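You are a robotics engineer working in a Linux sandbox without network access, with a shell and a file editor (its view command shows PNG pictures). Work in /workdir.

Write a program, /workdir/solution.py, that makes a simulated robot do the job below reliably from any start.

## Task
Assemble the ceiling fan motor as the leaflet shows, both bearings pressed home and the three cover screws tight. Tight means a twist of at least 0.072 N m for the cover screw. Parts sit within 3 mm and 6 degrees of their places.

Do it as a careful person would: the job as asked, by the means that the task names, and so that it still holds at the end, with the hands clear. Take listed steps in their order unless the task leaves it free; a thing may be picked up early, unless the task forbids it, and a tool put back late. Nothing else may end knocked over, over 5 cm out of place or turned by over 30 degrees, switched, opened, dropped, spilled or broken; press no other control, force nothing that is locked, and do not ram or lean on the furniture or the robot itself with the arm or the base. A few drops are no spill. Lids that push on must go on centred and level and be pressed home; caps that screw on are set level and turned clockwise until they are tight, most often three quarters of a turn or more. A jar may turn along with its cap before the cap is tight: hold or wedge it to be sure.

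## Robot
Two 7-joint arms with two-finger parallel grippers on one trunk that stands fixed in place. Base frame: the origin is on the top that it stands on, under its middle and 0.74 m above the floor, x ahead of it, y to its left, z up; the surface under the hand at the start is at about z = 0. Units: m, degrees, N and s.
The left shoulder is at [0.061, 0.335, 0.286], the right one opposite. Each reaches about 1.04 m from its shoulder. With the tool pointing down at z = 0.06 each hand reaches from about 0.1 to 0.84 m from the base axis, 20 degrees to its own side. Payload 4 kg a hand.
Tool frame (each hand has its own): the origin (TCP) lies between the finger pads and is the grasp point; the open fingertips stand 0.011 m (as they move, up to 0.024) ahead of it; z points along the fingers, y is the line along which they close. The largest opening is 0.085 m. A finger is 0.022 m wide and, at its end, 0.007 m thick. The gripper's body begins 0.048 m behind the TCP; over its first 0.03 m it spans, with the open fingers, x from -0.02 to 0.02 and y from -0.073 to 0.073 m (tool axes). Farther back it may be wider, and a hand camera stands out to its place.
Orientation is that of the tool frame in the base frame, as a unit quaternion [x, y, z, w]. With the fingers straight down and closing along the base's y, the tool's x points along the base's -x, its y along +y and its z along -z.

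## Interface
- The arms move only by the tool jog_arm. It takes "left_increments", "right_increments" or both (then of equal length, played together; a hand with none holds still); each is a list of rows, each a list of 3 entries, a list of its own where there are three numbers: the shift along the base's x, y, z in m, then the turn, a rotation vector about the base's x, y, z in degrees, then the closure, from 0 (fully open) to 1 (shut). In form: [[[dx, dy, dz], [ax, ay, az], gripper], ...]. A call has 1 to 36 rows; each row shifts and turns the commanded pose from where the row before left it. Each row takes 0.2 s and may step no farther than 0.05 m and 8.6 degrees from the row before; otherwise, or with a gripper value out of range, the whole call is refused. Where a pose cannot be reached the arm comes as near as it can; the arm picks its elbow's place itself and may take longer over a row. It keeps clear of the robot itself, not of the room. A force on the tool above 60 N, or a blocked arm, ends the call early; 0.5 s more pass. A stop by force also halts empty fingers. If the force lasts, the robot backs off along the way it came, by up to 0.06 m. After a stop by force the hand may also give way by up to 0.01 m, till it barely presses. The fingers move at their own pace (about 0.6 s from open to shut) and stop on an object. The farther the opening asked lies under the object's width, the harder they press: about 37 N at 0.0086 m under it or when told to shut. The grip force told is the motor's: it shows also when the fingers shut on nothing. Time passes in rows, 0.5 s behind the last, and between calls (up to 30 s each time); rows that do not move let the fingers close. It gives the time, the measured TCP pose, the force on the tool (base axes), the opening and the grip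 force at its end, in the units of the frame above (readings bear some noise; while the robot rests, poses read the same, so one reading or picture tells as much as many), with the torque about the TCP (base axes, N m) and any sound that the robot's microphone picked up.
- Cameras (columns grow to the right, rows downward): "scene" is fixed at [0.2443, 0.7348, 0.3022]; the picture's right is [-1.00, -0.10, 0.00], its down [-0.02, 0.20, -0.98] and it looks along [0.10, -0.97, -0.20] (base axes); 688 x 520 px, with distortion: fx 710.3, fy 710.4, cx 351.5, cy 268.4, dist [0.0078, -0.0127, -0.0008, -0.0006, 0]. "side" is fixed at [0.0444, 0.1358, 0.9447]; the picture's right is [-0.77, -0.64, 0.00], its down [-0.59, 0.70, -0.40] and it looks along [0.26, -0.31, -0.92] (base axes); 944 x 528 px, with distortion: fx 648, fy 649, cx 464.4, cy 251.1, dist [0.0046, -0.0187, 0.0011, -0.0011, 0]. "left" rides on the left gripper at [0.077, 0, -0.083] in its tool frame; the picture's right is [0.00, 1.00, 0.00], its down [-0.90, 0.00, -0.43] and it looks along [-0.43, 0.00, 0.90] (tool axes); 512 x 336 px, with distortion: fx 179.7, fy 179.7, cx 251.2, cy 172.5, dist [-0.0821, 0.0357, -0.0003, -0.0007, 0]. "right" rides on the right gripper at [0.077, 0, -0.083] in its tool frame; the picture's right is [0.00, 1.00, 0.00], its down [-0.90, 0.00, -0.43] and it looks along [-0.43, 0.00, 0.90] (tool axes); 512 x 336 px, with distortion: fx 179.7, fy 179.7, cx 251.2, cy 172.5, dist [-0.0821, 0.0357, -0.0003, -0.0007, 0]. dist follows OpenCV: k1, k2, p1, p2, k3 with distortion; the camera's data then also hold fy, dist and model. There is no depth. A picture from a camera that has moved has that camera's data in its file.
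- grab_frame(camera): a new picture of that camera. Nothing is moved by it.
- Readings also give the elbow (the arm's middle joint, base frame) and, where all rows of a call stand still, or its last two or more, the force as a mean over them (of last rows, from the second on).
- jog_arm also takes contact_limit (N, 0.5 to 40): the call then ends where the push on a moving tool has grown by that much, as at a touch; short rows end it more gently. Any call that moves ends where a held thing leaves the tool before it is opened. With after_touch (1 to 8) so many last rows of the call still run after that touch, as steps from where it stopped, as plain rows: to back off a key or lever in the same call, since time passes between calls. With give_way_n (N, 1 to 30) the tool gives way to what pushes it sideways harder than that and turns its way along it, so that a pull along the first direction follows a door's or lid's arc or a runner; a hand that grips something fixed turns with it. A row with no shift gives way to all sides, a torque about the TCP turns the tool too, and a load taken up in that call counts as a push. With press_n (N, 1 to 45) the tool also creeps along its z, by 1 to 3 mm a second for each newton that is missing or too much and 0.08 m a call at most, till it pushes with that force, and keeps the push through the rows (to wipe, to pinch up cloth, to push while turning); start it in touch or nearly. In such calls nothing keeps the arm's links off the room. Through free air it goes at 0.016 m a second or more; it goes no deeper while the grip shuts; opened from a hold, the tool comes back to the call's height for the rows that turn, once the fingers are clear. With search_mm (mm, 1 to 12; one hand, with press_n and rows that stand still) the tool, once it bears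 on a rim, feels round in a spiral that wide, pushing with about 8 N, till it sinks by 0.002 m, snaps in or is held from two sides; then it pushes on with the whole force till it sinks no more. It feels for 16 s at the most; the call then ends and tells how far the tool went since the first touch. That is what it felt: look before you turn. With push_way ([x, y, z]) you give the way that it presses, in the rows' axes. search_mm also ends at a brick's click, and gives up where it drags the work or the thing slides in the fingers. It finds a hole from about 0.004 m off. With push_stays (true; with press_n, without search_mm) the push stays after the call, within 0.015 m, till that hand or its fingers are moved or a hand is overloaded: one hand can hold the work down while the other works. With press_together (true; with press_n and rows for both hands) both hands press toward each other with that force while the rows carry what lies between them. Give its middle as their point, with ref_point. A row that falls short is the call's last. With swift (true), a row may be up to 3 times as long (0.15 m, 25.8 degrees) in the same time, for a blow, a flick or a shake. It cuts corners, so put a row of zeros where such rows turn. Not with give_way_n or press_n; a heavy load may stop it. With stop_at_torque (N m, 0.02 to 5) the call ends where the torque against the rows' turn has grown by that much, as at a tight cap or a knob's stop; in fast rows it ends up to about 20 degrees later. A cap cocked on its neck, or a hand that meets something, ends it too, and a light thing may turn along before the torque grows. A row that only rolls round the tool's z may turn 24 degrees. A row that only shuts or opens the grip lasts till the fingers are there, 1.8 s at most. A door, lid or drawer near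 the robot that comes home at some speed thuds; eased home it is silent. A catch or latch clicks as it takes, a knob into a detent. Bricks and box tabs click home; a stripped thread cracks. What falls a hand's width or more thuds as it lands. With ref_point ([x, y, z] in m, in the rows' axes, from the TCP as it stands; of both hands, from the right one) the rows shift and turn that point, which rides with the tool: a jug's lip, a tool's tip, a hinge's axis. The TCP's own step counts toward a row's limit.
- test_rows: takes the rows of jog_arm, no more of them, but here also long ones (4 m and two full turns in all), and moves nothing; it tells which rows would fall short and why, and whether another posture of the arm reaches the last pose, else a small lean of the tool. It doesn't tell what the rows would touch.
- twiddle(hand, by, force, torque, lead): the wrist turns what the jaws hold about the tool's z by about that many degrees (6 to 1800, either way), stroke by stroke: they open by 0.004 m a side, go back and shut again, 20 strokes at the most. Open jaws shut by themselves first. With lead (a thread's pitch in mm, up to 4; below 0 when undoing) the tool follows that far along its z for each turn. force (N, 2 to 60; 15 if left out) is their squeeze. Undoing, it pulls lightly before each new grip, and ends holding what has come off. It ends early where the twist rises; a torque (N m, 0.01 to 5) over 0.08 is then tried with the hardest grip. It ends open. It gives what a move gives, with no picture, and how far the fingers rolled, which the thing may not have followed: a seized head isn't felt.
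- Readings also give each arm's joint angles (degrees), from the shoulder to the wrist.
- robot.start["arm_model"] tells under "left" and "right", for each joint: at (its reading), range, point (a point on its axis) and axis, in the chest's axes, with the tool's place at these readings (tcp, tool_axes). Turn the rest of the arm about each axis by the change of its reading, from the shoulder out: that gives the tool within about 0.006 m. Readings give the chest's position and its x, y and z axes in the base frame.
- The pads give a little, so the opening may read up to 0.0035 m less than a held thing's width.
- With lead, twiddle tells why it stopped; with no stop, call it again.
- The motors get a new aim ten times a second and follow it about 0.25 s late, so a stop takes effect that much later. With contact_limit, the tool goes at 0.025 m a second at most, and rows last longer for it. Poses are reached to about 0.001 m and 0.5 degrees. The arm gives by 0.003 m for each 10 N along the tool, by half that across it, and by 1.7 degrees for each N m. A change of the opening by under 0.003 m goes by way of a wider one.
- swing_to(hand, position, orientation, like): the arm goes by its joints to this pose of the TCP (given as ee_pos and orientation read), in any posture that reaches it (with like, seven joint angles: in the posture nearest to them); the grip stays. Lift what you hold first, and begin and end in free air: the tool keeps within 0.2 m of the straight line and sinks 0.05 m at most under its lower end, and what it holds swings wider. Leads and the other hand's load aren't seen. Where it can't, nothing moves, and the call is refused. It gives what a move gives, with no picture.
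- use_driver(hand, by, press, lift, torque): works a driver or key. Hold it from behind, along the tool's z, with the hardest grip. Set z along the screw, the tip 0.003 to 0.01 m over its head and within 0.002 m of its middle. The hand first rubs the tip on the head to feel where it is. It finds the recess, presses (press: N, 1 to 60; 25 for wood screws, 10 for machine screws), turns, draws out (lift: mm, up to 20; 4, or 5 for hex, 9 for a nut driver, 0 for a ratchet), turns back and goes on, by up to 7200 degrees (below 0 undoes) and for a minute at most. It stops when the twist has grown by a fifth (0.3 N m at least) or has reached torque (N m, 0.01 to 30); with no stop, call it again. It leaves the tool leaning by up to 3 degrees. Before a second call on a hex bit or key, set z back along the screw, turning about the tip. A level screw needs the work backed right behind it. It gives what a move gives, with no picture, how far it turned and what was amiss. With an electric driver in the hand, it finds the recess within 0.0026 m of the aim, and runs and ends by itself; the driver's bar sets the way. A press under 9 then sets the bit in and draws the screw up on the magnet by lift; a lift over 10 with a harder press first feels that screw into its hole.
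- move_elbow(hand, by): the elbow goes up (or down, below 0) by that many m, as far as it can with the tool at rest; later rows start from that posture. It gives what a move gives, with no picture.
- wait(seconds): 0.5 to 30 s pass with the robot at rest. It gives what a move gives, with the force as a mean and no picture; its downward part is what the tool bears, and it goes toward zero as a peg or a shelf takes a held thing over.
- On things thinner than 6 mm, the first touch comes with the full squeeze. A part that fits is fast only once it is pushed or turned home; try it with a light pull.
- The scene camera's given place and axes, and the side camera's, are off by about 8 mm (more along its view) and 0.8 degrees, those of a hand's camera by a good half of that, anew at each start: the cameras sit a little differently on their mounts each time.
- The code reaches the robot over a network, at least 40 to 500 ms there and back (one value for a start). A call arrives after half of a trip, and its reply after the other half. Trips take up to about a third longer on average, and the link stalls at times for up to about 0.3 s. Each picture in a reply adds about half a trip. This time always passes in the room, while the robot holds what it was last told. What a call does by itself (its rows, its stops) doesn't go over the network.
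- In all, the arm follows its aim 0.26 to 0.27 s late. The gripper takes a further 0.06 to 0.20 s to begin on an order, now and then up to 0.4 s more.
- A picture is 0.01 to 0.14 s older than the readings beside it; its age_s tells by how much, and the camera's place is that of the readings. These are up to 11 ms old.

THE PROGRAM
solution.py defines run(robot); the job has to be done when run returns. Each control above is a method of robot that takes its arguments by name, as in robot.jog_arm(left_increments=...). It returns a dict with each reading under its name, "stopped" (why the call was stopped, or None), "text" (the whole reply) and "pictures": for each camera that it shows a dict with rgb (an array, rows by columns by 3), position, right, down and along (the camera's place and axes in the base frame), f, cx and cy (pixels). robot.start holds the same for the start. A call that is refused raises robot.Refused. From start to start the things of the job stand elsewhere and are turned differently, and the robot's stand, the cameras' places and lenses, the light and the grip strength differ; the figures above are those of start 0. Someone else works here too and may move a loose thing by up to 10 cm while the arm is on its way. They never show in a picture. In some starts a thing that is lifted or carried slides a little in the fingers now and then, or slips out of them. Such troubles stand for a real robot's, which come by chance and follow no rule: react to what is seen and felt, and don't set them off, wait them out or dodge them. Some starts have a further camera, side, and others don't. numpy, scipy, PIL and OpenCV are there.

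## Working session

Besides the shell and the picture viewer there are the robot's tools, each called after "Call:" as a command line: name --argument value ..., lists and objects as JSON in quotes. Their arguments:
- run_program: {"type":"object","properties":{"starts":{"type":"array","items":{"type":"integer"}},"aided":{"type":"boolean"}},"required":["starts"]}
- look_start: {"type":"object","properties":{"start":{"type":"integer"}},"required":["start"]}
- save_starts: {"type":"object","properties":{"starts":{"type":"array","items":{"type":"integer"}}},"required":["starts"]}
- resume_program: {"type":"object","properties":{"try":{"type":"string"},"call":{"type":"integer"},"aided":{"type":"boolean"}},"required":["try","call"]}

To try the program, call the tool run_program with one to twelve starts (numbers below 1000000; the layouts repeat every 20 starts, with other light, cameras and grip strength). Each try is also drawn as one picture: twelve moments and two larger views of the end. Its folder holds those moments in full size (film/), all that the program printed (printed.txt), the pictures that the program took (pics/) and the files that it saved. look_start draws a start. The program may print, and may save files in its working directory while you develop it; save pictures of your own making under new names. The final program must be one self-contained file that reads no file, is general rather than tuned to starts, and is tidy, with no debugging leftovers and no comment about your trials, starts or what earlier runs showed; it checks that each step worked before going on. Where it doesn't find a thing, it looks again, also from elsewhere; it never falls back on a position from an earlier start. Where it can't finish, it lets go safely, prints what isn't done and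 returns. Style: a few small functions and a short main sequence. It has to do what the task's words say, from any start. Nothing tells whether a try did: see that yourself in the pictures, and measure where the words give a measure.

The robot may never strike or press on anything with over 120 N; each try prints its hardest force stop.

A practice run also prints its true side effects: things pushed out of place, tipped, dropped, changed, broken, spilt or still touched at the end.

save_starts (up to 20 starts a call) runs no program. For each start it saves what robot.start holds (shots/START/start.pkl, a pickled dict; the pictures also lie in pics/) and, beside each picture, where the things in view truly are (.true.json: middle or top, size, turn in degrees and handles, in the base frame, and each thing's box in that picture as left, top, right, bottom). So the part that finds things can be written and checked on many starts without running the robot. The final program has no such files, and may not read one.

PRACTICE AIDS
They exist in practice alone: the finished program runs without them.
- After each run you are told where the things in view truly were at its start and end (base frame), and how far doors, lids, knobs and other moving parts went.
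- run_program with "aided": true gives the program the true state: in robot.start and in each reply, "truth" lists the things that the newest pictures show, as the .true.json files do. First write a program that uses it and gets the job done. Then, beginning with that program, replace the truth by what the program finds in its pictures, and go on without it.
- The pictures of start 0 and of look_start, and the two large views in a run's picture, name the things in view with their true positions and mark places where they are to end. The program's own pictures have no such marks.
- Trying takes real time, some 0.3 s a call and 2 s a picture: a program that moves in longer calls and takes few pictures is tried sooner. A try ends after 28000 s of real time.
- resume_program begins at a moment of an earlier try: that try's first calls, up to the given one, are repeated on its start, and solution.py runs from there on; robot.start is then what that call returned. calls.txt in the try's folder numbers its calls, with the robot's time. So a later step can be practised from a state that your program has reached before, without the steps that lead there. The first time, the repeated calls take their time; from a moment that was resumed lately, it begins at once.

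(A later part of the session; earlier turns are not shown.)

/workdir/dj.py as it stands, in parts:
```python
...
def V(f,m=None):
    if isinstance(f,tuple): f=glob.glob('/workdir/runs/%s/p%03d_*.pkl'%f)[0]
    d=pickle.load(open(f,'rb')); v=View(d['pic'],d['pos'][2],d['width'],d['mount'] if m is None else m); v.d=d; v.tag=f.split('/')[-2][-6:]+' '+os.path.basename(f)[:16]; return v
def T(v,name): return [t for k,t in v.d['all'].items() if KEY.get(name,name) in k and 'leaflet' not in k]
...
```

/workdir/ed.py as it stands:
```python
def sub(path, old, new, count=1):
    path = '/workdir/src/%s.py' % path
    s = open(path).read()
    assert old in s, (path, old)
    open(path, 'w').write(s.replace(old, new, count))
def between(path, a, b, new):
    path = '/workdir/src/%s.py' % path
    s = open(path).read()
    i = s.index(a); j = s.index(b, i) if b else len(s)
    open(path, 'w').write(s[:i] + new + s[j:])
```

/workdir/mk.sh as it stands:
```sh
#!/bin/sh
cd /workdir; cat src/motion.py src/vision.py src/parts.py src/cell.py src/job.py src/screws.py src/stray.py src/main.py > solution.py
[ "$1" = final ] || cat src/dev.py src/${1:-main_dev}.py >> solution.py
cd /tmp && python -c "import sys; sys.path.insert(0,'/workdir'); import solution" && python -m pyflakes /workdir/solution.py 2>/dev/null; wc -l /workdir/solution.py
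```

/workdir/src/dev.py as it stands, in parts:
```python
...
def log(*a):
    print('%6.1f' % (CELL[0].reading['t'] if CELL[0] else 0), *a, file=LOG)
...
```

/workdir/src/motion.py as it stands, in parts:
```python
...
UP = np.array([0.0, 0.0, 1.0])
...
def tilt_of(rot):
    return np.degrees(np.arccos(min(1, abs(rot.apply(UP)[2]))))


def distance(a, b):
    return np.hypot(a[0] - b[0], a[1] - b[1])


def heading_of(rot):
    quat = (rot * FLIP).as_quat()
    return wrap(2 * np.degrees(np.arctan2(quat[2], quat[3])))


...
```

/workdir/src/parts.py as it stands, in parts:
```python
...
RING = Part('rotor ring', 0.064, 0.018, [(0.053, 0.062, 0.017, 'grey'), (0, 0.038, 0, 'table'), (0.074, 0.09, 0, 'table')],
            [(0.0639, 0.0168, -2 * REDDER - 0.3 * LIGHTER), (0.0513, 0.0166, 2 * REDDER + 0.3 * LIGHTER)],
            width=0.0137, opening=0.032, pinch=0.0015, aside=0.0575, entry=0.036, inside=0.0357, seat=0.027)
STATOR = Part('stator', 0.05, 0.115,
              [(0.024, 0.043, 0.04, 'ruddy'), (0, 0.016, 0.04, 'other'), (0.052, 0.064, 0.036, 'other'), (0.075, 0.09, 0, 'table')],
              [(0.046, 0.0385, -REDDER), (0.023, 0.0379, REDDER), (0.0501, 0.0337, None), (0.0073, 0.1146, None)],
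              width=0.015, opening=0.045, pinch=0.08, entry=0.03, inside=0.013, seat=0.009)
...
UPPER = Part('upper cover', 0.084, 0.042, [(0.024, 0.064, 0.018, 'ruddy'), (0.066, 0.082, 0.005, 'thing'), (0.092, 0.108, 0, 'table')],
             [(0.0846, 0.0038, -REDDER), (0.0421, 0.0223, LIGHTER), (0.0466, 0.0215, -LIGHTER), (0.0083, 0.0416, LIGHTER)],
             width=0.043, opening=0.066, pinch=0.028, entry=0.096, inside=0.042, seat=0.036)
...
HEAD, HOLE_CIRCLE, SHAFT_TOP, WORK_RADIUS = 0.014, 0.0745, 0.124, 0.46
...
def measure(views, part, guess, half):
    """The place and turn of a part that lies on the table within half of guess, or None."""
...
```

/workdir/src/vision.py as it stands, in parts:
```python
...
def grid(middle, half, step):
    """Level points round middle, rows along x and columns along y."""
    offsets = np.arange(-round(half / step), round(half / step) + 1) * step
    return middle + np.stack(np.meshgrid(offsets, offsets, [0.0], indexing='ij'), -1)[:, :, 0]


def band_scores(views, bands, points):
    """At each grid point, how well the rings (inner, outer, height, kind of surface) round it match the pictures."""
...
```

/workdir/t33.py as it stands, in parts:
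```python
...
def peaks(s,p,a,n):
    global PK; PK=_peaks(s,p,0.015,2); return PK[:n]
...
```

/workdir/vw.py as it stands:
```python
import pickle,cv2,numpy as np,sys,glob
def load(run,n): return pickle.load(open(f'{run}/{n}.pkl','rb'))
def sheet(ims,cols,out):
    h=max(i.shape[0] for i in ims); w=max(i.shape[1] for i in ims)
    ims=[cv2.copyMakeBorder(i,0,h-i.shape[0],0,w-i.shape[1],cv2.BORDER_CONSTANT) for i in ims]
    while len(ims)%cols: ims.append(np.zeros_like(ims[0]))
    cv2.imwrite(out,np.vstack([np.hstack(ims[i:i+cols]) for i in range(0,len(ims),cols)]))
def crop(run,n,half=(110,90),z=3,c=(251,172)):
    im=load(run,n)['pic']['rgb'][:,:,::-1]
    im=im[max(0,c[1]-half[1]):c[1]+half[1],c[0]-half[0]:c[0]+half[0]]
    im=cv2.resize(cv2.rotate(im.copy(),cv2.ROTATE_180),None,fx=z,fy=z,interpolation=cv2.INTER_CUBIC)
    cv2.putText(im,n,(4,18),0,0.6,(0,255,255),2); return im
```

View /workdir/v/a.png

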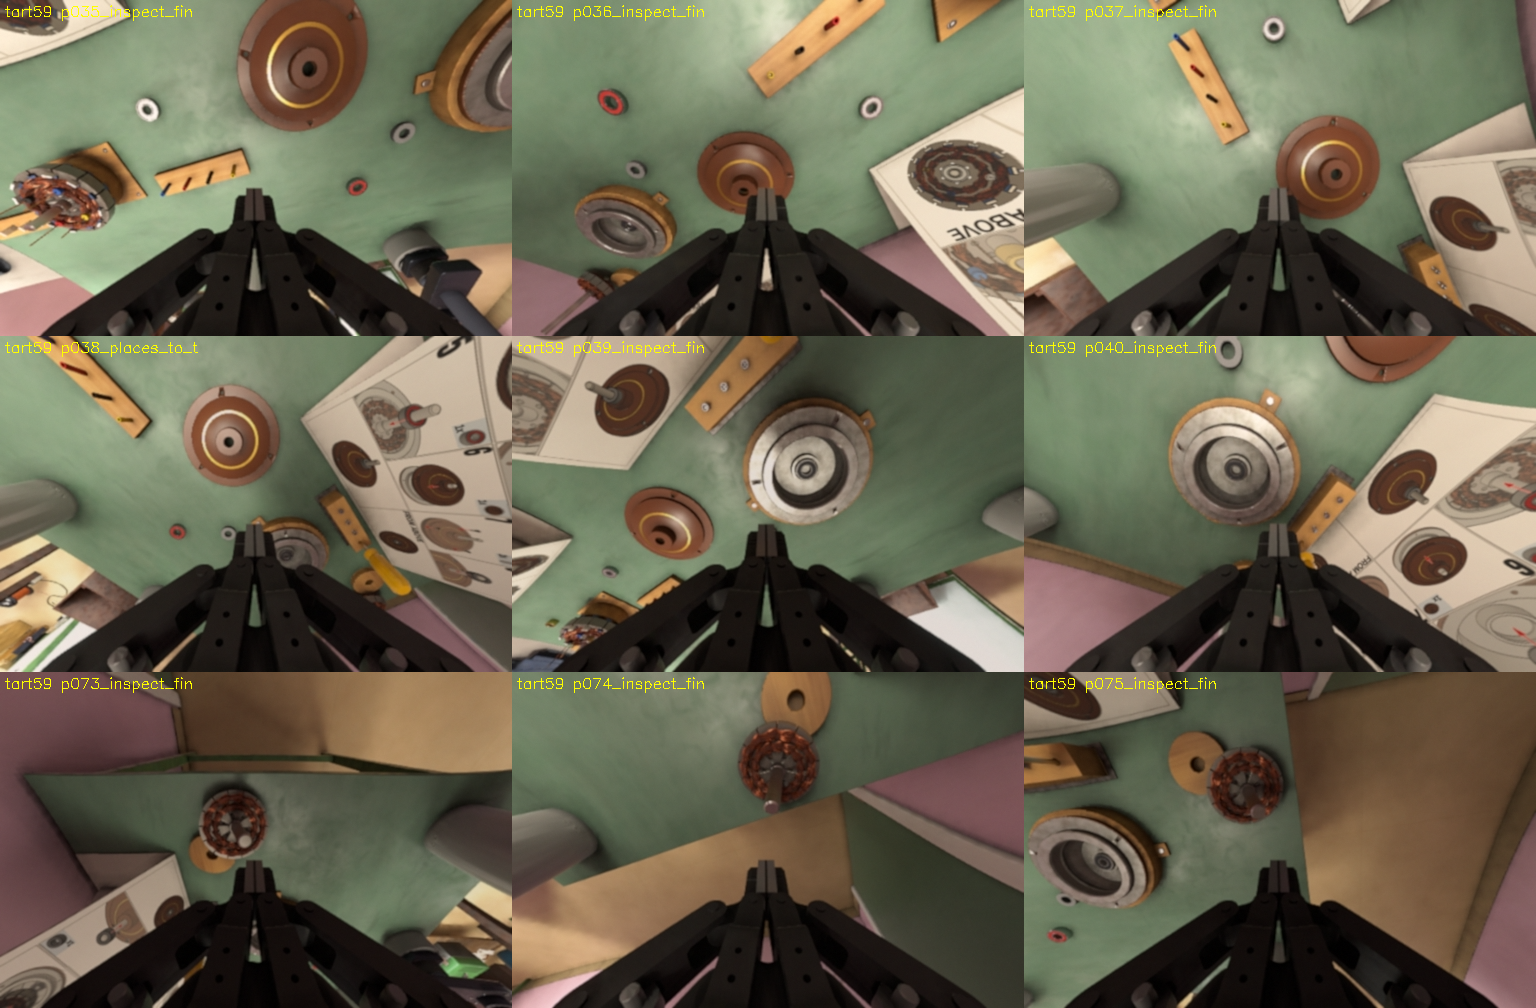

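```bash
cd /workdir && cat > t40.py <<'E'
from dj import *
from multiprocessing import Pool
def one(d):
    fs=sorted(glob.glob(d+'/p*overview*.pkl'))[:5]; cal=sorted(glob.glob(d+'/p*inspect*.pkl'))
    if len(fs)<5 or not cal: return ''
    last=V(cal[0]); views=[V(f,last.mount) for f in fs]; c=last.d['centre']; out=d[5:]
    for part in (UPPER,RING,STATOR):
        points = grid(c, WORK_RADIUS + max(band[1] for band in part.bands), 0.003)
        scores = band_scores(views, part.bands, points) * (np.linalg.norm(points - c, axis=-1) < WORK_RADIUS)
        ts=T(views[-1],part.name)
        out+='  '+part.name[:5]+' '+' '.join('%.2f%s'%(s,'*' if ts and min(distance(p,t['centre']) for t in ts)<0.03 else '') for s,p in peaks(scores,points,1.8*part.radius,3))
        if part is STATOR: out+=' tilt %s'%[t['tilt'] for t in ts]
    return out
with Pool(4) as P:
    for o in P.map(one,sorted(glob.glob('runs/022_*')+glob.glob('runs/023_*')+glob.glob('runs/032_*')+glob.glob('runs/021_*'))):
        if o: print(o)
E
nproc; time python t40.py
```

```text
2
022_start0  upper 0.70* 0.25 0.24  rotor 0.93* 0.35 0.32  stato 0.75* 0.21 0.14 tilt [0]
022_start18  upper 0.69* 0.24 0.24  rotor 0.97* 0.32 0.26  stato 0.74* 0.16 0.13 tilt [0]
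022_start2  upper 0.72* 0.24 0.23  rotor 0.98* 0.29 0.27  stato 0.38* 0.17 0.16 tilt [19]
022_start23  upper 0.64* 0.18 0.17  rotor 0.90* 0.31 0.28  stato 0.55* 0.29 0.17 tilt [19]
022_start26  upper 0.68* 0.18 0.15  rotor 0.96* 0.29 0.28  stato 0.47* 0.25 0.18 tilt [19]
022_start29  upper 0.65* 0.17 0.12  rotor 0.87* 0.36 0.32  stato 0.95* 0.17 0.15 tilt [0]
022_start30  upper 0.78* 0.25 0.25  rotor 0.95* 0.33 0.27  stato 0.19* 0.15 0.14 tilt [19]
022_start31  upper 0.77* 0.24 0.24  rotor 0.91* 0.33 0.29  stato 0.54* 0.15 0.14 tilt [0]
022_start34  upper 0.70* 0.18 0.14  rotor 0.96* 0.28 0.28  stato 0.51* 0.20 0.16 tilt [19]
022_start35  upper 0.63* 0.18 0.17  rotor 0.88* 0.33 0.30  stato 0.54* 0.19 0.15 tilt [19]
022_start36  upper 0.65* 0.21 0.18  rotor 0.91* 0.34 0.29  stato 0.45* 0.19 0.14 tilt [19]
022_start8  upper 0.73* 0.25 0.25  rotor 0.97* 0.29 0.26  stato 0.33* 0.16 0.15 tilt [19]
023_start0  upper 0.70* 0.25 0.24  rotor 0.92* 0.35 0.33  stato 0.76* 0.21 0.14 tilt [0]
023_start1  upper 0.69* 0.25 0.23  rotor 0.94* 0.33 0.28  stato 0.71* 0.18 0.14 tilt [0]
023_start12  upper 0.74* 0.25 0.24  rotor 0.93* 0.33 0.27  stato 0.28* 0.16 0.14 tilt [19]
023_start18  upper 0.69* 0.24 0.24  rotor 0.97* 0.32 0.26  stato 0.72* 0.16 0.13 tilt [0]
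023_start2  upper 0.72* 0.24 0.23  rotor 0.98* 0.29 0.27  stato 0.37* 0.16 0.16 tilt [19]
023_start23  upper 0.64* 0.18 0.17  rotor 0.90* 0.31 0.28  stato 0.54* 0.28 0.17 tilt [19]
023_start26  upper 0.68* 0.18 0.15  rotor 0.97* 0.29 0.27  stato 0.48* 0.28 0.18 tilt [19]
023_start29  upper 0.65* 0.17 0.12  rotor 0.86* 0.36 0.32  stato 0.89* 0.18 0.15 tilt [0]
023_start31  upper 0.77* 0.24 0.24  rotor 0.92* 0.33 0.29  stato 0.54* 0.15 0.14 tilt [0]
023_start35  upper 0.64* 0.18 0.17  rotor 0.89* 0.33 0.30  stato 0.55* 0.19 0.15 tilt [19]
023_start36  upper 0.64* 0.21 0.19  rotor 0.91* 0.34 0.30  stato 0.45* 0.19 0.14 tilt [19]
023_start8  upper 0.73* 0.25 0.25  rotor 0.97* 0.29 0.26  stato 0.33* 0.17 0.15 tilt [19]
032_start2  upper 0.72* 0.24 0.23  rotor 0.98* 0.29 0.27  stato 0.36* 0.17 0.16 tilt [19]
032_start26  upper 0.68* 0.18 0.15  rotor 0.97* 0.29 0.28  stato 0.46* 0.25 0.18 tilt [19]
032_start3  upper 0.60* 0.22 0.21  rotor 0.86* 0.29 0.29  stato 0.41* 0.25 0.17 tilt [19]
032_start31  upper 0.77* 0.24 0.24  rotor 0.91* 0.33 0.29  stato 0.54* 0.15 0.14 tilt [0]
032_start44  upper 0.68* 0.25 0.25  rotor 0.96* 0.34 0.28  stato 0.31* 0.15 0.14 tilt [19]
032_start45  upper 0.57* 0.15 0.12  rotor 0.84* 0.33 0.30  stato 0.48* 0.17 0.15 tilt [19]
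032_start47  upper 0.71* 0.23 0.21  rotor 0.96* 0.32 0.27  stato 0.84* 0.14 0.14 tilt [0]
032_start50  upper 0.53* 0.19 0.17  rotor 0.58* 0.32 0.31  stato 0.29* 0.22 0.16 tilt [19]
032_start53  upper 0.74* 0.24 0.23  rotor 0.92* 0.33 0.28  stato 0.45* 0.20 0.17 tilt [19]
032_start54  upper 0.74* 0.19 0.17  rotor 0.97* 0.31 0.27  stato 0.32* 0.23 0.17 tilt [19]
032_start57  upper 0.69* 0.18 0.16  rotor 0.97* 0.30 0.27  stato 0.79* 0.29 0.17 tilt [0]
032_start59  upper 0.79* 0.25 0.25  rotor 0.89* 0.27 0.26  stato 0.19 0.18* 0.17 tilt [19]
real	1m48.320s
user	2m50.557s
sys	0m34.115s
```

```bash
cd /workdir && cat > t41.py <<'E'
from dj import *
from multiprocessing import Pool
VAR={'now':STATOR.bands,
 'a':[(0.024, 0.043, 0.04, 'ruddy'), (0, 0.016, 0.04, 'other'), (0.052, 0.064, 0.036, 'other'), (0.062, 0.075, 0.02, 'table')],
 'b':[(0.024, 0.043, 0.04, 'ruddy'), (0, 0.016, 0.04, 'other'), (0.055, 0.07, 0.036, 'other'), (0.058, 0.072, 0.03, 'table')],
 'c':[(0.022, 0.042, 0.038, 'ruddy'), (0, 0.014, 0.04, 'other'), (0.055, 0.07, 0.036, 'other'), (0.055, 0.07, 0.036, 'other'), (0.058, 0.072, 0.03, 'table')],
 'd':[(0.022, 0.042, 0.038, 'ruddy'), (0, 0.044, 0.038, 'thing'), (0, 0.014, 0.04, 'other'), (0.055, 0.07, 0.036, 'other'), (0.058, 0.072, 0.03, 'table')],
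 'e':[(0.022, 0.042, 0.038, 'ruddy'), (0, 0.014, 0.04, 'other'), (0.058, 0.066, 0.03, 'table'), (0.066, 0.076, 0.02, 'table')],
}
def one(d):
    fs=sorted(glob.glob(d+'/p*overview*.pkl'))[:5]; cal=sorted(glob.glob(d+'/p*inspect*.pkl'))
    last=V(cal[0]); views=[V(f,last.mount) for f in fs]; c=last.d['centre']; out=d[5:]
    points = grid(c, WORK_RADIUS + 0.09, 0.004); t=T(views[-1],'stator')[0]['centre']
    near=np.linalg.norm((points-t)[...,:2],axis=-1); R={}
    for k,bands in VAR.items():
        scores = band_scores(views, bands, points) * (np.linalg.norm(points - c, axis=-1) < WORK_RADIUS)
        s,p=peaks(scores*(near>0.06),points,0,1)[0]
        who=min(views[-1].d['all'].items(),key=lambda kv: distance(kv[1]['centre'],p))
        out+=' | %s %.2f %.2f %s'%(k,(scores*(near<0.03)).max(),s,who[0][:6] if distance(who[1]['centre'],p)<0.1 else '?')
    return out
with Pool(2) as P:
    for o in P.map(one,sorted(glob.glob('runs/032_*'))+['runs/022_start%d'%s for s in (30,8,23,34,0)]+['runs/023_start12']): print(o)
E
time python t41.py
```

```text
032_start2 | now 0.36 0.17 small  | a 0.38 0.16 small  | b 0.39 0.16 small  | c 0.41 0.16 large  | d 0.40 0.13 ? | e 0.35 0.16 small 
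032_start26 | now 0.44 0.26 ? | a 0.47 0.25 ? | b 0.47 0.24 ? | c 0.51 0.24 ? | d 0.52 0.22 ? | e 0.44 0.18 stator
032_start3 | now 0.40 0.25 ? | a 0.40 0.24 ? | b 0.41 0.24 ? | c 0.38 0.24 ? | d 0.42 0.18 ? | e 0.33 0.20 ?
032_start31 | now 0.53 0.17 wound  | a 0.53 0.16 wound  | b 0.51 0.16 wound  | c 0.48 0.14 wound  | d 0.49 0.14 cover  | e 0.44 0.16 wound 
032_start44 | now 0.30 0.17 stator | a 0.31 0.16 stator | b 0.32 0.16 stator | c 0.33 0.16 large  | d 0.33 0.14 stator | e 0.24 0.15 upper 
032_start45 | now 0.46 0.17 upper  | a 0.49 0.16 ? | b 0.50 0.16 cover  | c 0.52 0.17 cover  | d 0.52 0.16 cover  | e 0.38 0.14 stator
032_start47 | now 0.83 0.18 wound  | a 0.83 0.18 wound  | b 0.83 0.18 wound  | c 0.85 0.15 wound  | d 0.85 0.12 ? | e 0.82 0.17 wound 
032_start50 | now 0.29 0.22 ? | a 0.28 0.19 ? | b 0.28 0.18 ? | c 0.27 0.17 ? | d 0.29 0.16 ? | e 0.14 0.15 upper 
032_start53 | now 0.45 0.22 stator | a 0.44 0.19 yellow | b 0.43 0.19 yellow | c 0.46 0.14 stator | d 0.47 0.17 upper  | e 0.40 0.20 upper 
032_start54 | now 0.31 0.23 wound  | a 0.32 0.23 ? | b 0.32 0.24 ? | c 0.32 0.24 ? | d 0.32 0.20 ? | e 0.21 0.18 ?
032_start57 | now 0.78 0.28 ? | a 0.79 0.27 ? | b 0.77 0.26 ? | c 0.76 0.25 ? | d 0.77 0.20 ? | e 0.69 0.21 ?
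032_start59 | now 0.18 0.19 yellow | a 0.17 0.19 yellow | b 0.17 0.18 yellow | c 0.17 0.13 stator | d 0.19 0.15 stator | e 0.12 0.17 upper 
022_start30 | now 0.19 0.16 stator | a 0.19 0.15 upper  | b 0.19 0.15 upper  | c 0.16 0.13 stator | d 0.20 0.14 stator | e 0.16 0.16 upper 
022_start8 | now 0.33 0.16 ? | a 0.33 0.16 wound  | b 0.33 0.16 wound  | c 0.36 0.16 large  | d 0.36 0.12 ? | e 0.30 0.15 wound 
022_start23 | now 0.54 0.27 ? | a 0.55 0.26 ? | b 0.55 0.26 ? | c 0.55 0.25 ? | d 0.57 0.23 ? | e 0.52 0.18 ?
022_start34 | now 0.49 0.20 stator | a 0.51 0.20 ? | b 0.51 0.23 ? | c 0.54 0.21 ? | d 0.54 0.19 ? | e 0.35 0.16 ?
022_start0 | now 0.74 0.21 upper  | a 0.75 0.19 yellow | b 0.74 0.20 yellow | c 0.72 0.14 yellow | d 0.73 0.18 upper  | e 0.69 0.21 upper 
023_start12 | now 0.28 0.17 stator | a 0.25 0.18 stator | b 0.25 0.17 stator | c 0.23 0.14 large  | d 0.25 0.16 stator | e 0.20 0.17 stator
real	1m11.111s
user	1m56.768s
sys	0m20.414s
```

```bash
cd /workdir && cat > t42.py <<'E'
from dj import *
import re
from multiprocessing import Pool
D=[(0.022, 0.042, 0.038, 'ruddy'), (0, 0.044, 0.038, 'thing'), (0, 0.014, 0.04, 'other'), (0.055, 0.07, 0.036, 'other'), (0.058, 0.072, 0.03, 'table')]
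OLD=STATOR.bands
def one(d):
    L=open(d+'/log.txt').read().split('\n'); out=[]
    for i,l in enumerate(L):
        if ' find stator' in l:
            ps=[int(m[1]) for x in L[:i] for m in [re.search(r' p(\d\d\d)_inspect',x)] if m][-3:]
            views=[V((d[5:],n)) for n in ps]; t=T(views[-1],'stator')[0]; o=d[5:]
            for v in views: v.mount=views[0].mount
            for b in (OLD,D):
                STATOR.bands=b; r=measure(views,STATOR,np.array(t['centre']),0.03)
                o+=' | '+('None' if r is None else '%s tilt %.1f/%d'%(np.round(1000*(r[0]+r[1].apply(UP)*0.0575-t['centre']),1),tilt_of(r[1]),t['tilt']))
            out.append(o)
    return '\n'.join(out)
with Pool(2) as P:
    for o in P.map(one,sorted(glob.glob('runs/032_*')+glob.glob('runs/022_*'))): print(o)
E
time python t42.py
```

```text
022_start0 | [-0.  -0.1  0.3] tilt 0.7/0 | [-0.2 -0.1 -0.9] tilt 0.3/0
022_start18 | [ 0.2 -0.2 -1.2] tilt 0.4/0 | [ 0.1 -0.2 -1.2] tilt 0.4/0
022_start2 | [-0.2  0.4 -0.7] tilt 18.3/19 | [-0.2  0.5 -0.8] tilt 18.3/19

022_start26 | [-0.2  0.3 -0.8] tilt 18.2/19 | [-0.9  0.9 -0.9] tilt 16.6/19
022_start29 | [-0.7  0.1  0. ] tilt 0.3/0 | [-0.7  0.1  0. ] tilt 0.3/0
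022_start30 | [-1.6  1.  -0.2] tilt 16.8/19 | [-1.5  0.7 -0.2] tilt 17.3/19
022_start31 | [-0.6 -0.5  0.3] tilt 0.1/0 | [-0.6 -0.5  0.3] tilt 0.2/0
022_start34 | [-0.3 -1.3 -0.8] tilt 18.1/19 | [-0.3 -1.3 -0.8] tilt 18.1/19
022_start35 | [-0.5  0.2 -0.9] tilt 19.2/19 | [-0.5  0.2 -0.9] tilt 19.2/19
022_start36 | [-0.8  0.7 -0.9] tilt 18.7/19 | [-0.8  0.7 -0.9] tilt 18.7/19
022_start8 | [ 0.3 -0.1 -2.3] tilt 16.2/19 | [ 1.2  1.1 -3.3] tilt 13.8/19
032_start2 | [ 0.1  0.5 -0.9] tilt 18.3/19 | [ 0.1  0.5 -1. ] tilt 18.3/19
032_start26 | [-1.3  0.3 -1.1] tilt 17.1/19 | [-1.2  0.4 -1.1] tilt 17.2/19
032_start3 | [-0.4 -0.6 -0.7] tilt 18.5/19 | [-0.4 -0.6 -0.8] tilt 18.6/19
032_start31 | [-0.6 -0.2  0.3] tilt 0.3/0 | [-0.6 -0.2  0.2] tilt 0.2/0
032_start44 | [ 0.7  0.4 -0.7] tilt 18.2/19 | [ 0.6  0.4 -0.7] tilt 18.2/19
032_start45 | [ 0.6  1.7 -1.5] tilt 15.3/19 | [ 0.6  1.8 -1.5] tilt 15.2/19
032_start47 | [-0.3  0.3  0.6] tilt 1.0/0 | [-0.3  0.3  0.6] tilt 1.0/0
032_start50 | [ 1.1  0.5 -0.9] tilt 17.7/19 | [ 1.2  0.6 -0.9] tilt 17.5/19
032_start53 | [ 0.5 -0.4 -1.3] tilt 18.8/19 | [ 0.5 -0.4 -1.3] tilt 18.8/19
032_start53 | [ 0.4 -1.2 -1.9] tilt 0.1/0 | [ 0.4 -1.2 -2. ] tilt 0.1/0
032_start54 | [-1.1 -0.3 -0.7] tilt 18.2/19 | [-1.1 -0.3 -0.7] tilt 18.2/19
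032_start57 | [ 0.5  0.4 -0.9] tilt 0.3/0 | [ 0.5  0.4 -0.9] tilt 0.3/0
032_start59 | [ 0.1  1.  -1. ] tilt 18.4/19 | [ 0.1  1.  -0.9] tilt 18.4/19
real	0m24.307s
user	0m45.896s
sys	0m0.587s
```

```bash
cd /workdir && python - <<'E'
from ed import *
sub('parts',"[(0.024, 0.043, 0.04, 'ruddy'), (0, 0.016, 0.04, 'other'), (0.052, 0.064, 0.036, 'other'), (0.075, 0.09, 0, 'table')]",
"""[(0.022, 0.042, 0.038, 'ruddy'), (0, 0.044, 0.038, 'thing'), (0, 0.014, 0.04, 'other'), (0.055, 0.07, 0.036, 'other'),
               (0.058, 0.072, 0.03, 'table')]""")
E
python - <<'E'
import glob,re,numpy as np
for d in sorted(glob.glob('/workdir/runs/0[12]*')+glob.glob('/workdir/runs/032*')):
    try: L=open(d+'/log.txt').read().split('\n')
    except: continue
    c=None; last=None
    for i,l in enumerate(L):
        m=re.search(r'view_motor \[(.*?)\]',l)
        if m: c=np.array(m[1].split(),float)
        m=re.search(r' ([0-9.]+) close_on (.*) miss',l)
        if m: last=(float(m[1]),m[2])
        m=re.search(r'find (\D*?) \[(.*?)\]',l)
        if m: src=np.array(m[2].split(),float)
        if 'left the tool' in l and ' #' in l and last and c is not None and ('carry' in l or 'pick' in l or 'insert' in l or 'pinch' in l):
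            p=np.array(re.search(r'\[(.*?)\]',l)[1].split(','),float)
            nxt=[x for x in L[i:] if re.search(r' find \D* \[',x)][:1]
            q=np.array(re.search(r'\[(.*?)\]',nxt[0])[1].split(),float) if nxt else np.zeros(3)
            print(d[14:],last[1][:9],'t+%.1f'%(float(l.split()[0])-last[0]),l.split()[2][:20],re.search(r'row \d+',l)[0] if 'row' in l else '','hand z %.3f'%p[2],'from src %.2f'%np.hypot(*(p-src)[:2]),'to motor %.2f'%np.hypot(*(p-c)[:2]),'landed from src %.2f to motor %.2f'%(np.hypot(*(q-src)[:2]),np.hypot(*(q-c)[:2])))
E
```

```text
022_start2 upper cov t+0.0 move/rise/pick row 8 hand z 0.077 from src 0.00 to motor 0.24 landed from src 0.00 to motor 0.24
022_start36 rotor rin t+4.0 travel/carry/place row 9 hand z 0.120 from src 0.08 to motor 0.18 landed from src 0.03 to motor 0.22
023_start1 rotor rin t+11.9 travel/carry/set_dow row 10 hand z 0.113 from src 0.12 to motor 0.15 landed from src 0.09 to motor 0.16
023_start1 large red t+3.7 travel/carry/place row 10 hand z 0.147 from src 0.06 to motor 0.09 landed from src 0.00 to motor 0.16
023_start2 screw t+1.4 move/pinch_screw/set row 5 hand z 0.134 from src 0.21 to motor 0.15 landed from src 0.44 to motor 0.52
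023_start26 rotor rin t+3.9 travel/carry/place row 7 hand z 0.092 from src 0.01 to motor 0.28 landed from src 0.01 to motor 0.31
023_start26 large red t+3.9 travel/carry/place row 17 hand z 0.166 from src 0.20 to motor 0.05 landed from src 0.13 to motor 0.12
026_start2 upper cov t+0.0 move/rise/pick row 8 hand z 0.076 from src 0.00 to motor 0.25 landed from src 0.00 to motor 0.25
026_start2 upper cov t+3.2 travel/carry/place row 7 hand z 0.112 from src 0.07 to motor 0.18 landed from src 0.00 to motor 0.25
032_start3 rotor rin t+3.3 travel/carry/place row 8 hand z 0.093 from src 0.04 to motor 0.29 landed from src 0.01 to motor 0.33
032_start44 upper cov t+3.5 travel/carry/place row 17 hand z 0.211 from src 0.12 to motor 0.11 landed from src 0.05 to motor 0.18
032_start53 stator t+3.4 travel/carry/place row 8 hand z 0.180 from src 0.04 to motor 0.16 landed from src 0.03 to motor 0.19
032_start54 rotor rin t+3.3 travel/carry/place row 11 hand z 0.096 from src 0.18 to motor 0.16 landed from src 0.04 to motor 0.29
032_start59 rotor rin t+0.0 move/rise/pick row 8 hand z 0.058 from src 0.06 to motor 0.25 landed from src 0.00 to motor 0.30
032_start59 upper cov t+0.0 move/rise/pick row 8 hand z 0.081 from src 0.00 to motor 0.27 landed from src 0.00 to motor 0.27
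```

```bash
cd /workdir && ls runs/032_start57 | grep -v "^p0\|state"; cat > t43.py <<'E'
from dj import *
for d in sorted(glob.glob('runs/032_*')+glob.glob('runs/024_*')):
    fs=sorted(glob.glob(d+'/p*.pkl')); out=[]
    for f in fs:
        if any(k in f for k in ('take_driver','return_driver','feel_tip')):
            a=pickle.load(open(f,'rb')); t=[t for k,t in a['all'].items() if 'screwdr' in k]
            if t: out.append('%s:%s/%s(h%d)'%(os.path.basename(f)[5:9],t[0]['yaw'],t[0]['tilt'],heading_of(Rot.from_quat(a['quat']))-a['kit']))
    print(d[5:],' '.join(out))
E
python t43.py; grep -h "^ *[0-9.]* snug" runs/032_start*/log.txt | awk '{print $3,$7}' | tr '\n' ' '
```

```text
calls.txt
film
film.png
log.txt
pics
printed.txt
solution.py
024_start0 
024_start1 
024_start12 
024_start18 
024_start2 
024_start23 
024_start26 
024_start29 
024_start31 
024_start35 
024_start36 
024_start8 
032_start2 take:-90.0/2(h0) feel:-91.0/1(h0) feel:-104.0/0(h0) take:-104.0/1(h15) feel:-104.0/1(h0) feel:-104.0/1(h0) retu:-104.0/1(h-57) retu:-104.0/1(h32)
032_start26 take:-45.0/2(h0) feel:-45.0/1(h0) feel:-56.0/1(h0) retu:-56.0/3(h-82) retu:-56.0/3(h7)
032_start3 take:-45.0/2(h0) feel:-45.0/1(h0) feel:-60.0/0(h0) retu:-59.0/2(h-80) retu:-59.0/2(h9)
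032_start31 take:-90.0/2(h0) feel:-90.0/1(h0) feel:-89.0/1(h0) retu:-88.0/1(h-20) retu:-88.0/1(h69)
032_start44 take:-90.0/2(h0) feel:-89.0/1(h0) feel:-104.0/0(h0) retu:-104.0/4(h-21) retu:-104.0/4(h68)
032_start45 take:-90.0/2(h0) feel:-89.0/1(h0) feel:-89.0/0(h0) retu:-89.0/3(h-20) retu:-89.0/3(h69)
032_start47 take:-90.0/2(h0) feel:-90.0/1(h0) feel:-104.0/0(h0) retu:-104.0/3(h-57) retu:-104.0/3(h31)
032_start50 take:-90.0/3(h0) feel:-90.0/2(h0) feel:-74.0/2(h0) retu:-74.0/1(h-20) retu:-74.0/1(h69)
032_start53 take:-90.0/2(h0) feel:-91.0/0(h0) feel:-104.0/1(h0) retu:-104.0/2(h-21) retu:-104.0/2(h68)
032_start54 take:-45.0/2(h0) feel:-49.0/1(h0) feel:-58.0/1(h0) take:-58.0/3(h15) feel:-59.0/3(h0) feel:-58.0/2(h0) retu:-58.0/3(h-81) retu:-58.0/3(h8)
032_start57 take:-45.0/2(h0) feel:-45.0/1(h0) feel:-47.0/1(h0) take:-47.0/1(h14) feel:-47.0/1(h0) feel:-48.0/1(h0) take:-48.0/2(h-14) feel:-48.0/3(h0) feel:-49.0/3(h0) take:-50.0/2(h24) feel:-50.0/2(h0) feel:-51.0/1(h0) retu:-51.0/2(h-82) retu:-51.0/2(h7)
032_start59 take:-90.0/2(h0) feel:-90.0/1(h0) feel:-102.0/0(h0) retu:-103.0/1(h-21) retu:-103.0/1(h68)
True 0.19] True 0.14] True 0.35] True 0.21] True 0.23] True 0.2] True 0.22] True 0.16] True 0.15] True 0.16] True 0.2] True 0.19] True 0.22] True 0.14] True 0.15] True 0.19] True 0.17] True 0.14] True 0.16] True 0.15] True 0.23] True 0.19] True 0.16] True 0.24] True 0.15] True 0.17] True 0.19] True 0.22] True 0.18] True 0.21] True 0.16] True 0.2] True 0.19] True 0.24] True 0.19] True 0.18] 
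```

```bash
cd /workdir && cat > t44.py <<'E'
from dj import *
for d in sorted(glob.glob('runs/032_*')):
    f=sorted(glob.glob(d+'/p*inspect*.pkl'))[0]; a=pickle.load(open(f,'rb')); c=a['centre']
    print(d[5:],' '.join('%s:%.2f'%(k[:12].replace(' ','_'),distance(t['centre'],c)) for k,t in a['all'].items() if 'screw' not in k and 'leaflet' not in k))
print(list(a['all']))
E
python t44.py; ls shots | wc -l
```

```text
032_start2 rotor_ring:0.27 wound_stator:0.25 upper_motor_:0.25 grey_dust_se:0.21 small_black_:0.21 large_red_be:0.21 lower_motor_:0.00 stator_block:0.18 large_stator:0.65 blue_sleeve:0.51 red_sleeve:0.47 yellow_sleev:0.39 black_sleeve:0.43 sleeve_rack:0.45 shielded_bea:0.49
032_start26 rotor_ring:0.30 wound_stator:0.28 upper_motor_:0.20 grey_dust_se:0.24 small_black_:0.35 large_red_be:0.25 lower_motor_:0.00 shielded_bea:0.49 stator_block:0.20 yellow_sleev:0.39 black_sleeve:0.43 red_sleeve:0.47 sleeve_rack:0.45 blue_sleeve:0.51 large_stator:0.65
032_start3 rotor_ring:0.33 wound_stator:0.19 upper_motor_:0.20 grey_dust_se:0.17 small_black_:0.22 large_red_be:0.21 lower_motor_:0.00 shielded_bea:0.49 stator_block:0.25 yellow_sleev:0.39 black_sleeve:0.43 red_sleeve:0.47 sleeve_rack:0.45 blue_sleeve:0.51 large_stator:0.65
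032_start31 rotor_ring:0.23 wound_stator:0.21 upper_motor_:0.24 grey_dust_se:0.25 small_black_:0.14 large_red_be:0.27 stator_block:0.21 yellow_sleev:0.39 black_sleeve:0.43 lower_motor_:0.00 red_sleeve:0.47 sleeve_rack:0.45 blue_sleeve:0.51 large_stator:0.65 shielded_bea:0.49
032_start44 rotor_ring:0.24 wound_stator:0.31 upper_motor_:0.22 grey_dust_se:0.31 small_black_:0.24 large_red_be:0.15 stator_block:0.23 lower_motor_:0.00 yellow_sleev:0.39 black_sleeve:0.43 red_sleeve:0.47 sleeve_rack:0.45 blue_sleeve:0.51 large_stator:0.65 shielded_bea:0.49
032_start45 rotor_ring:0.23 wound_stator:0.30 upper_motor_:0.23 grey_dust_se:0.15 small_black_:0.24 large_red_be:0.16 stator_block:0.23 lower_motor_:0.00 yellow_sleev:0.39 black_sleeve:0.43 red_sleeve:0.47 sleeve_rack:0.45 blue_sleeve:0.51 large_stator:0.65 shielded_bea:0.49
032_start47 rotor_ring:0.29 wound_stator:0.24 upper_motor_:0.26 grey_dust_se:0.18 small_black_:0.21 large_red_be:0.31 stator_block:0.24 lower_motor_:0.00 large_stator:0.65 blue_sleeve:0.51 red_sleeve:0.47 black_sleeve:0.43 yellow_sleev:0.39 sleeve_rack:0.45 shielded_bea:0.49
032_start50 rotor_ring:0.23 wound_stator:0.30 upper_motor_:0.22 grey_dust_se:0.22 small_black_:0.34 large_red_be:0.16 stator_block:0.23 lower_motor_:0.00 yellow_sleev:0.39 black_sleeve:0.43 red_sleeve:0.47 sleeve_rack:0.45 blue_sleeve:0.51 large_stator:0.65 shielded_bea:0.49
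032_start53 rotor_ring:0.22 wound_stator:0.20 upper_motor_:0.26 grey_dust_se:0.15 small_black_:0.17 large_red_be:0.20 stator_block:0.23 lower_motor_:0.00 yellow_sleev:0.39 black_sleeve:0.43 red_sleeve:0.47 sleeve_rack:0.45 blue_sleeve:0.51 large_stator:0.65 shielded_bea:0.49
032_start54 rotor_ring:0.33 wound_stator:0.32 upper_motor_:0.23 grey_dust_se:0.14 small_black_:0.17 large_red_be:0.33 lower_motor_:0.00 shielded_bea:0.49 yellow_sleev:0.39 stator_block:0.23 black_sleeve:0.43 red_sleeve:0.47 sleeve_rack:0.45 blue_sleeve:0.51 large_stator:0.65
032_start57 rotor_ring:0.27 wound_stator:0.26 upper_motor_:0.23 grey_dust_se:0.15 small_black_:0.23 large_red_be:0.23 lower_motor_:0.00 shielded_bea:0.49 stator_block:0.23 yellow_sleev:0.39 black_sleeve:0.43 red_sleeve:0.47 sleeve_rack:0.45 blue_sleeve:0.51 large_stator:0.65
032_start59 rotor_ring:0.22 wound_stator:0.29 upper_motor_:0.27 grey_dust_se:0.14 small_black_:0.13 large_red_be:0.25 stator_block:0.24 lower_motor_:0.00 yellow_sleev:0.39 black_sleeve:0.43 red_sleeve:0.47 sleeve_rack:0.45 blue_sleeve:0.51 large_stator:0.65
['rotor ring', 'wound stator', 'upper motor cover', 'grey dust seal', 'small black bearing', 'large red bearing', 'yellow screwdriver', 'stator block', 'lower motor cover', 'yellow sleeve', 'black sleeve', 'red sleeve', 'ceiling fan motor leaflet', 'sleeve rack', 'blue sleeve', 'large stator', 'cover screw6', 'cover screw7', 'cover screw8']
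20
```

```bash
cd /workdir && ./mk.sh && cp -r src old/src033
```

```text
1541 /workdir/solution.py
```

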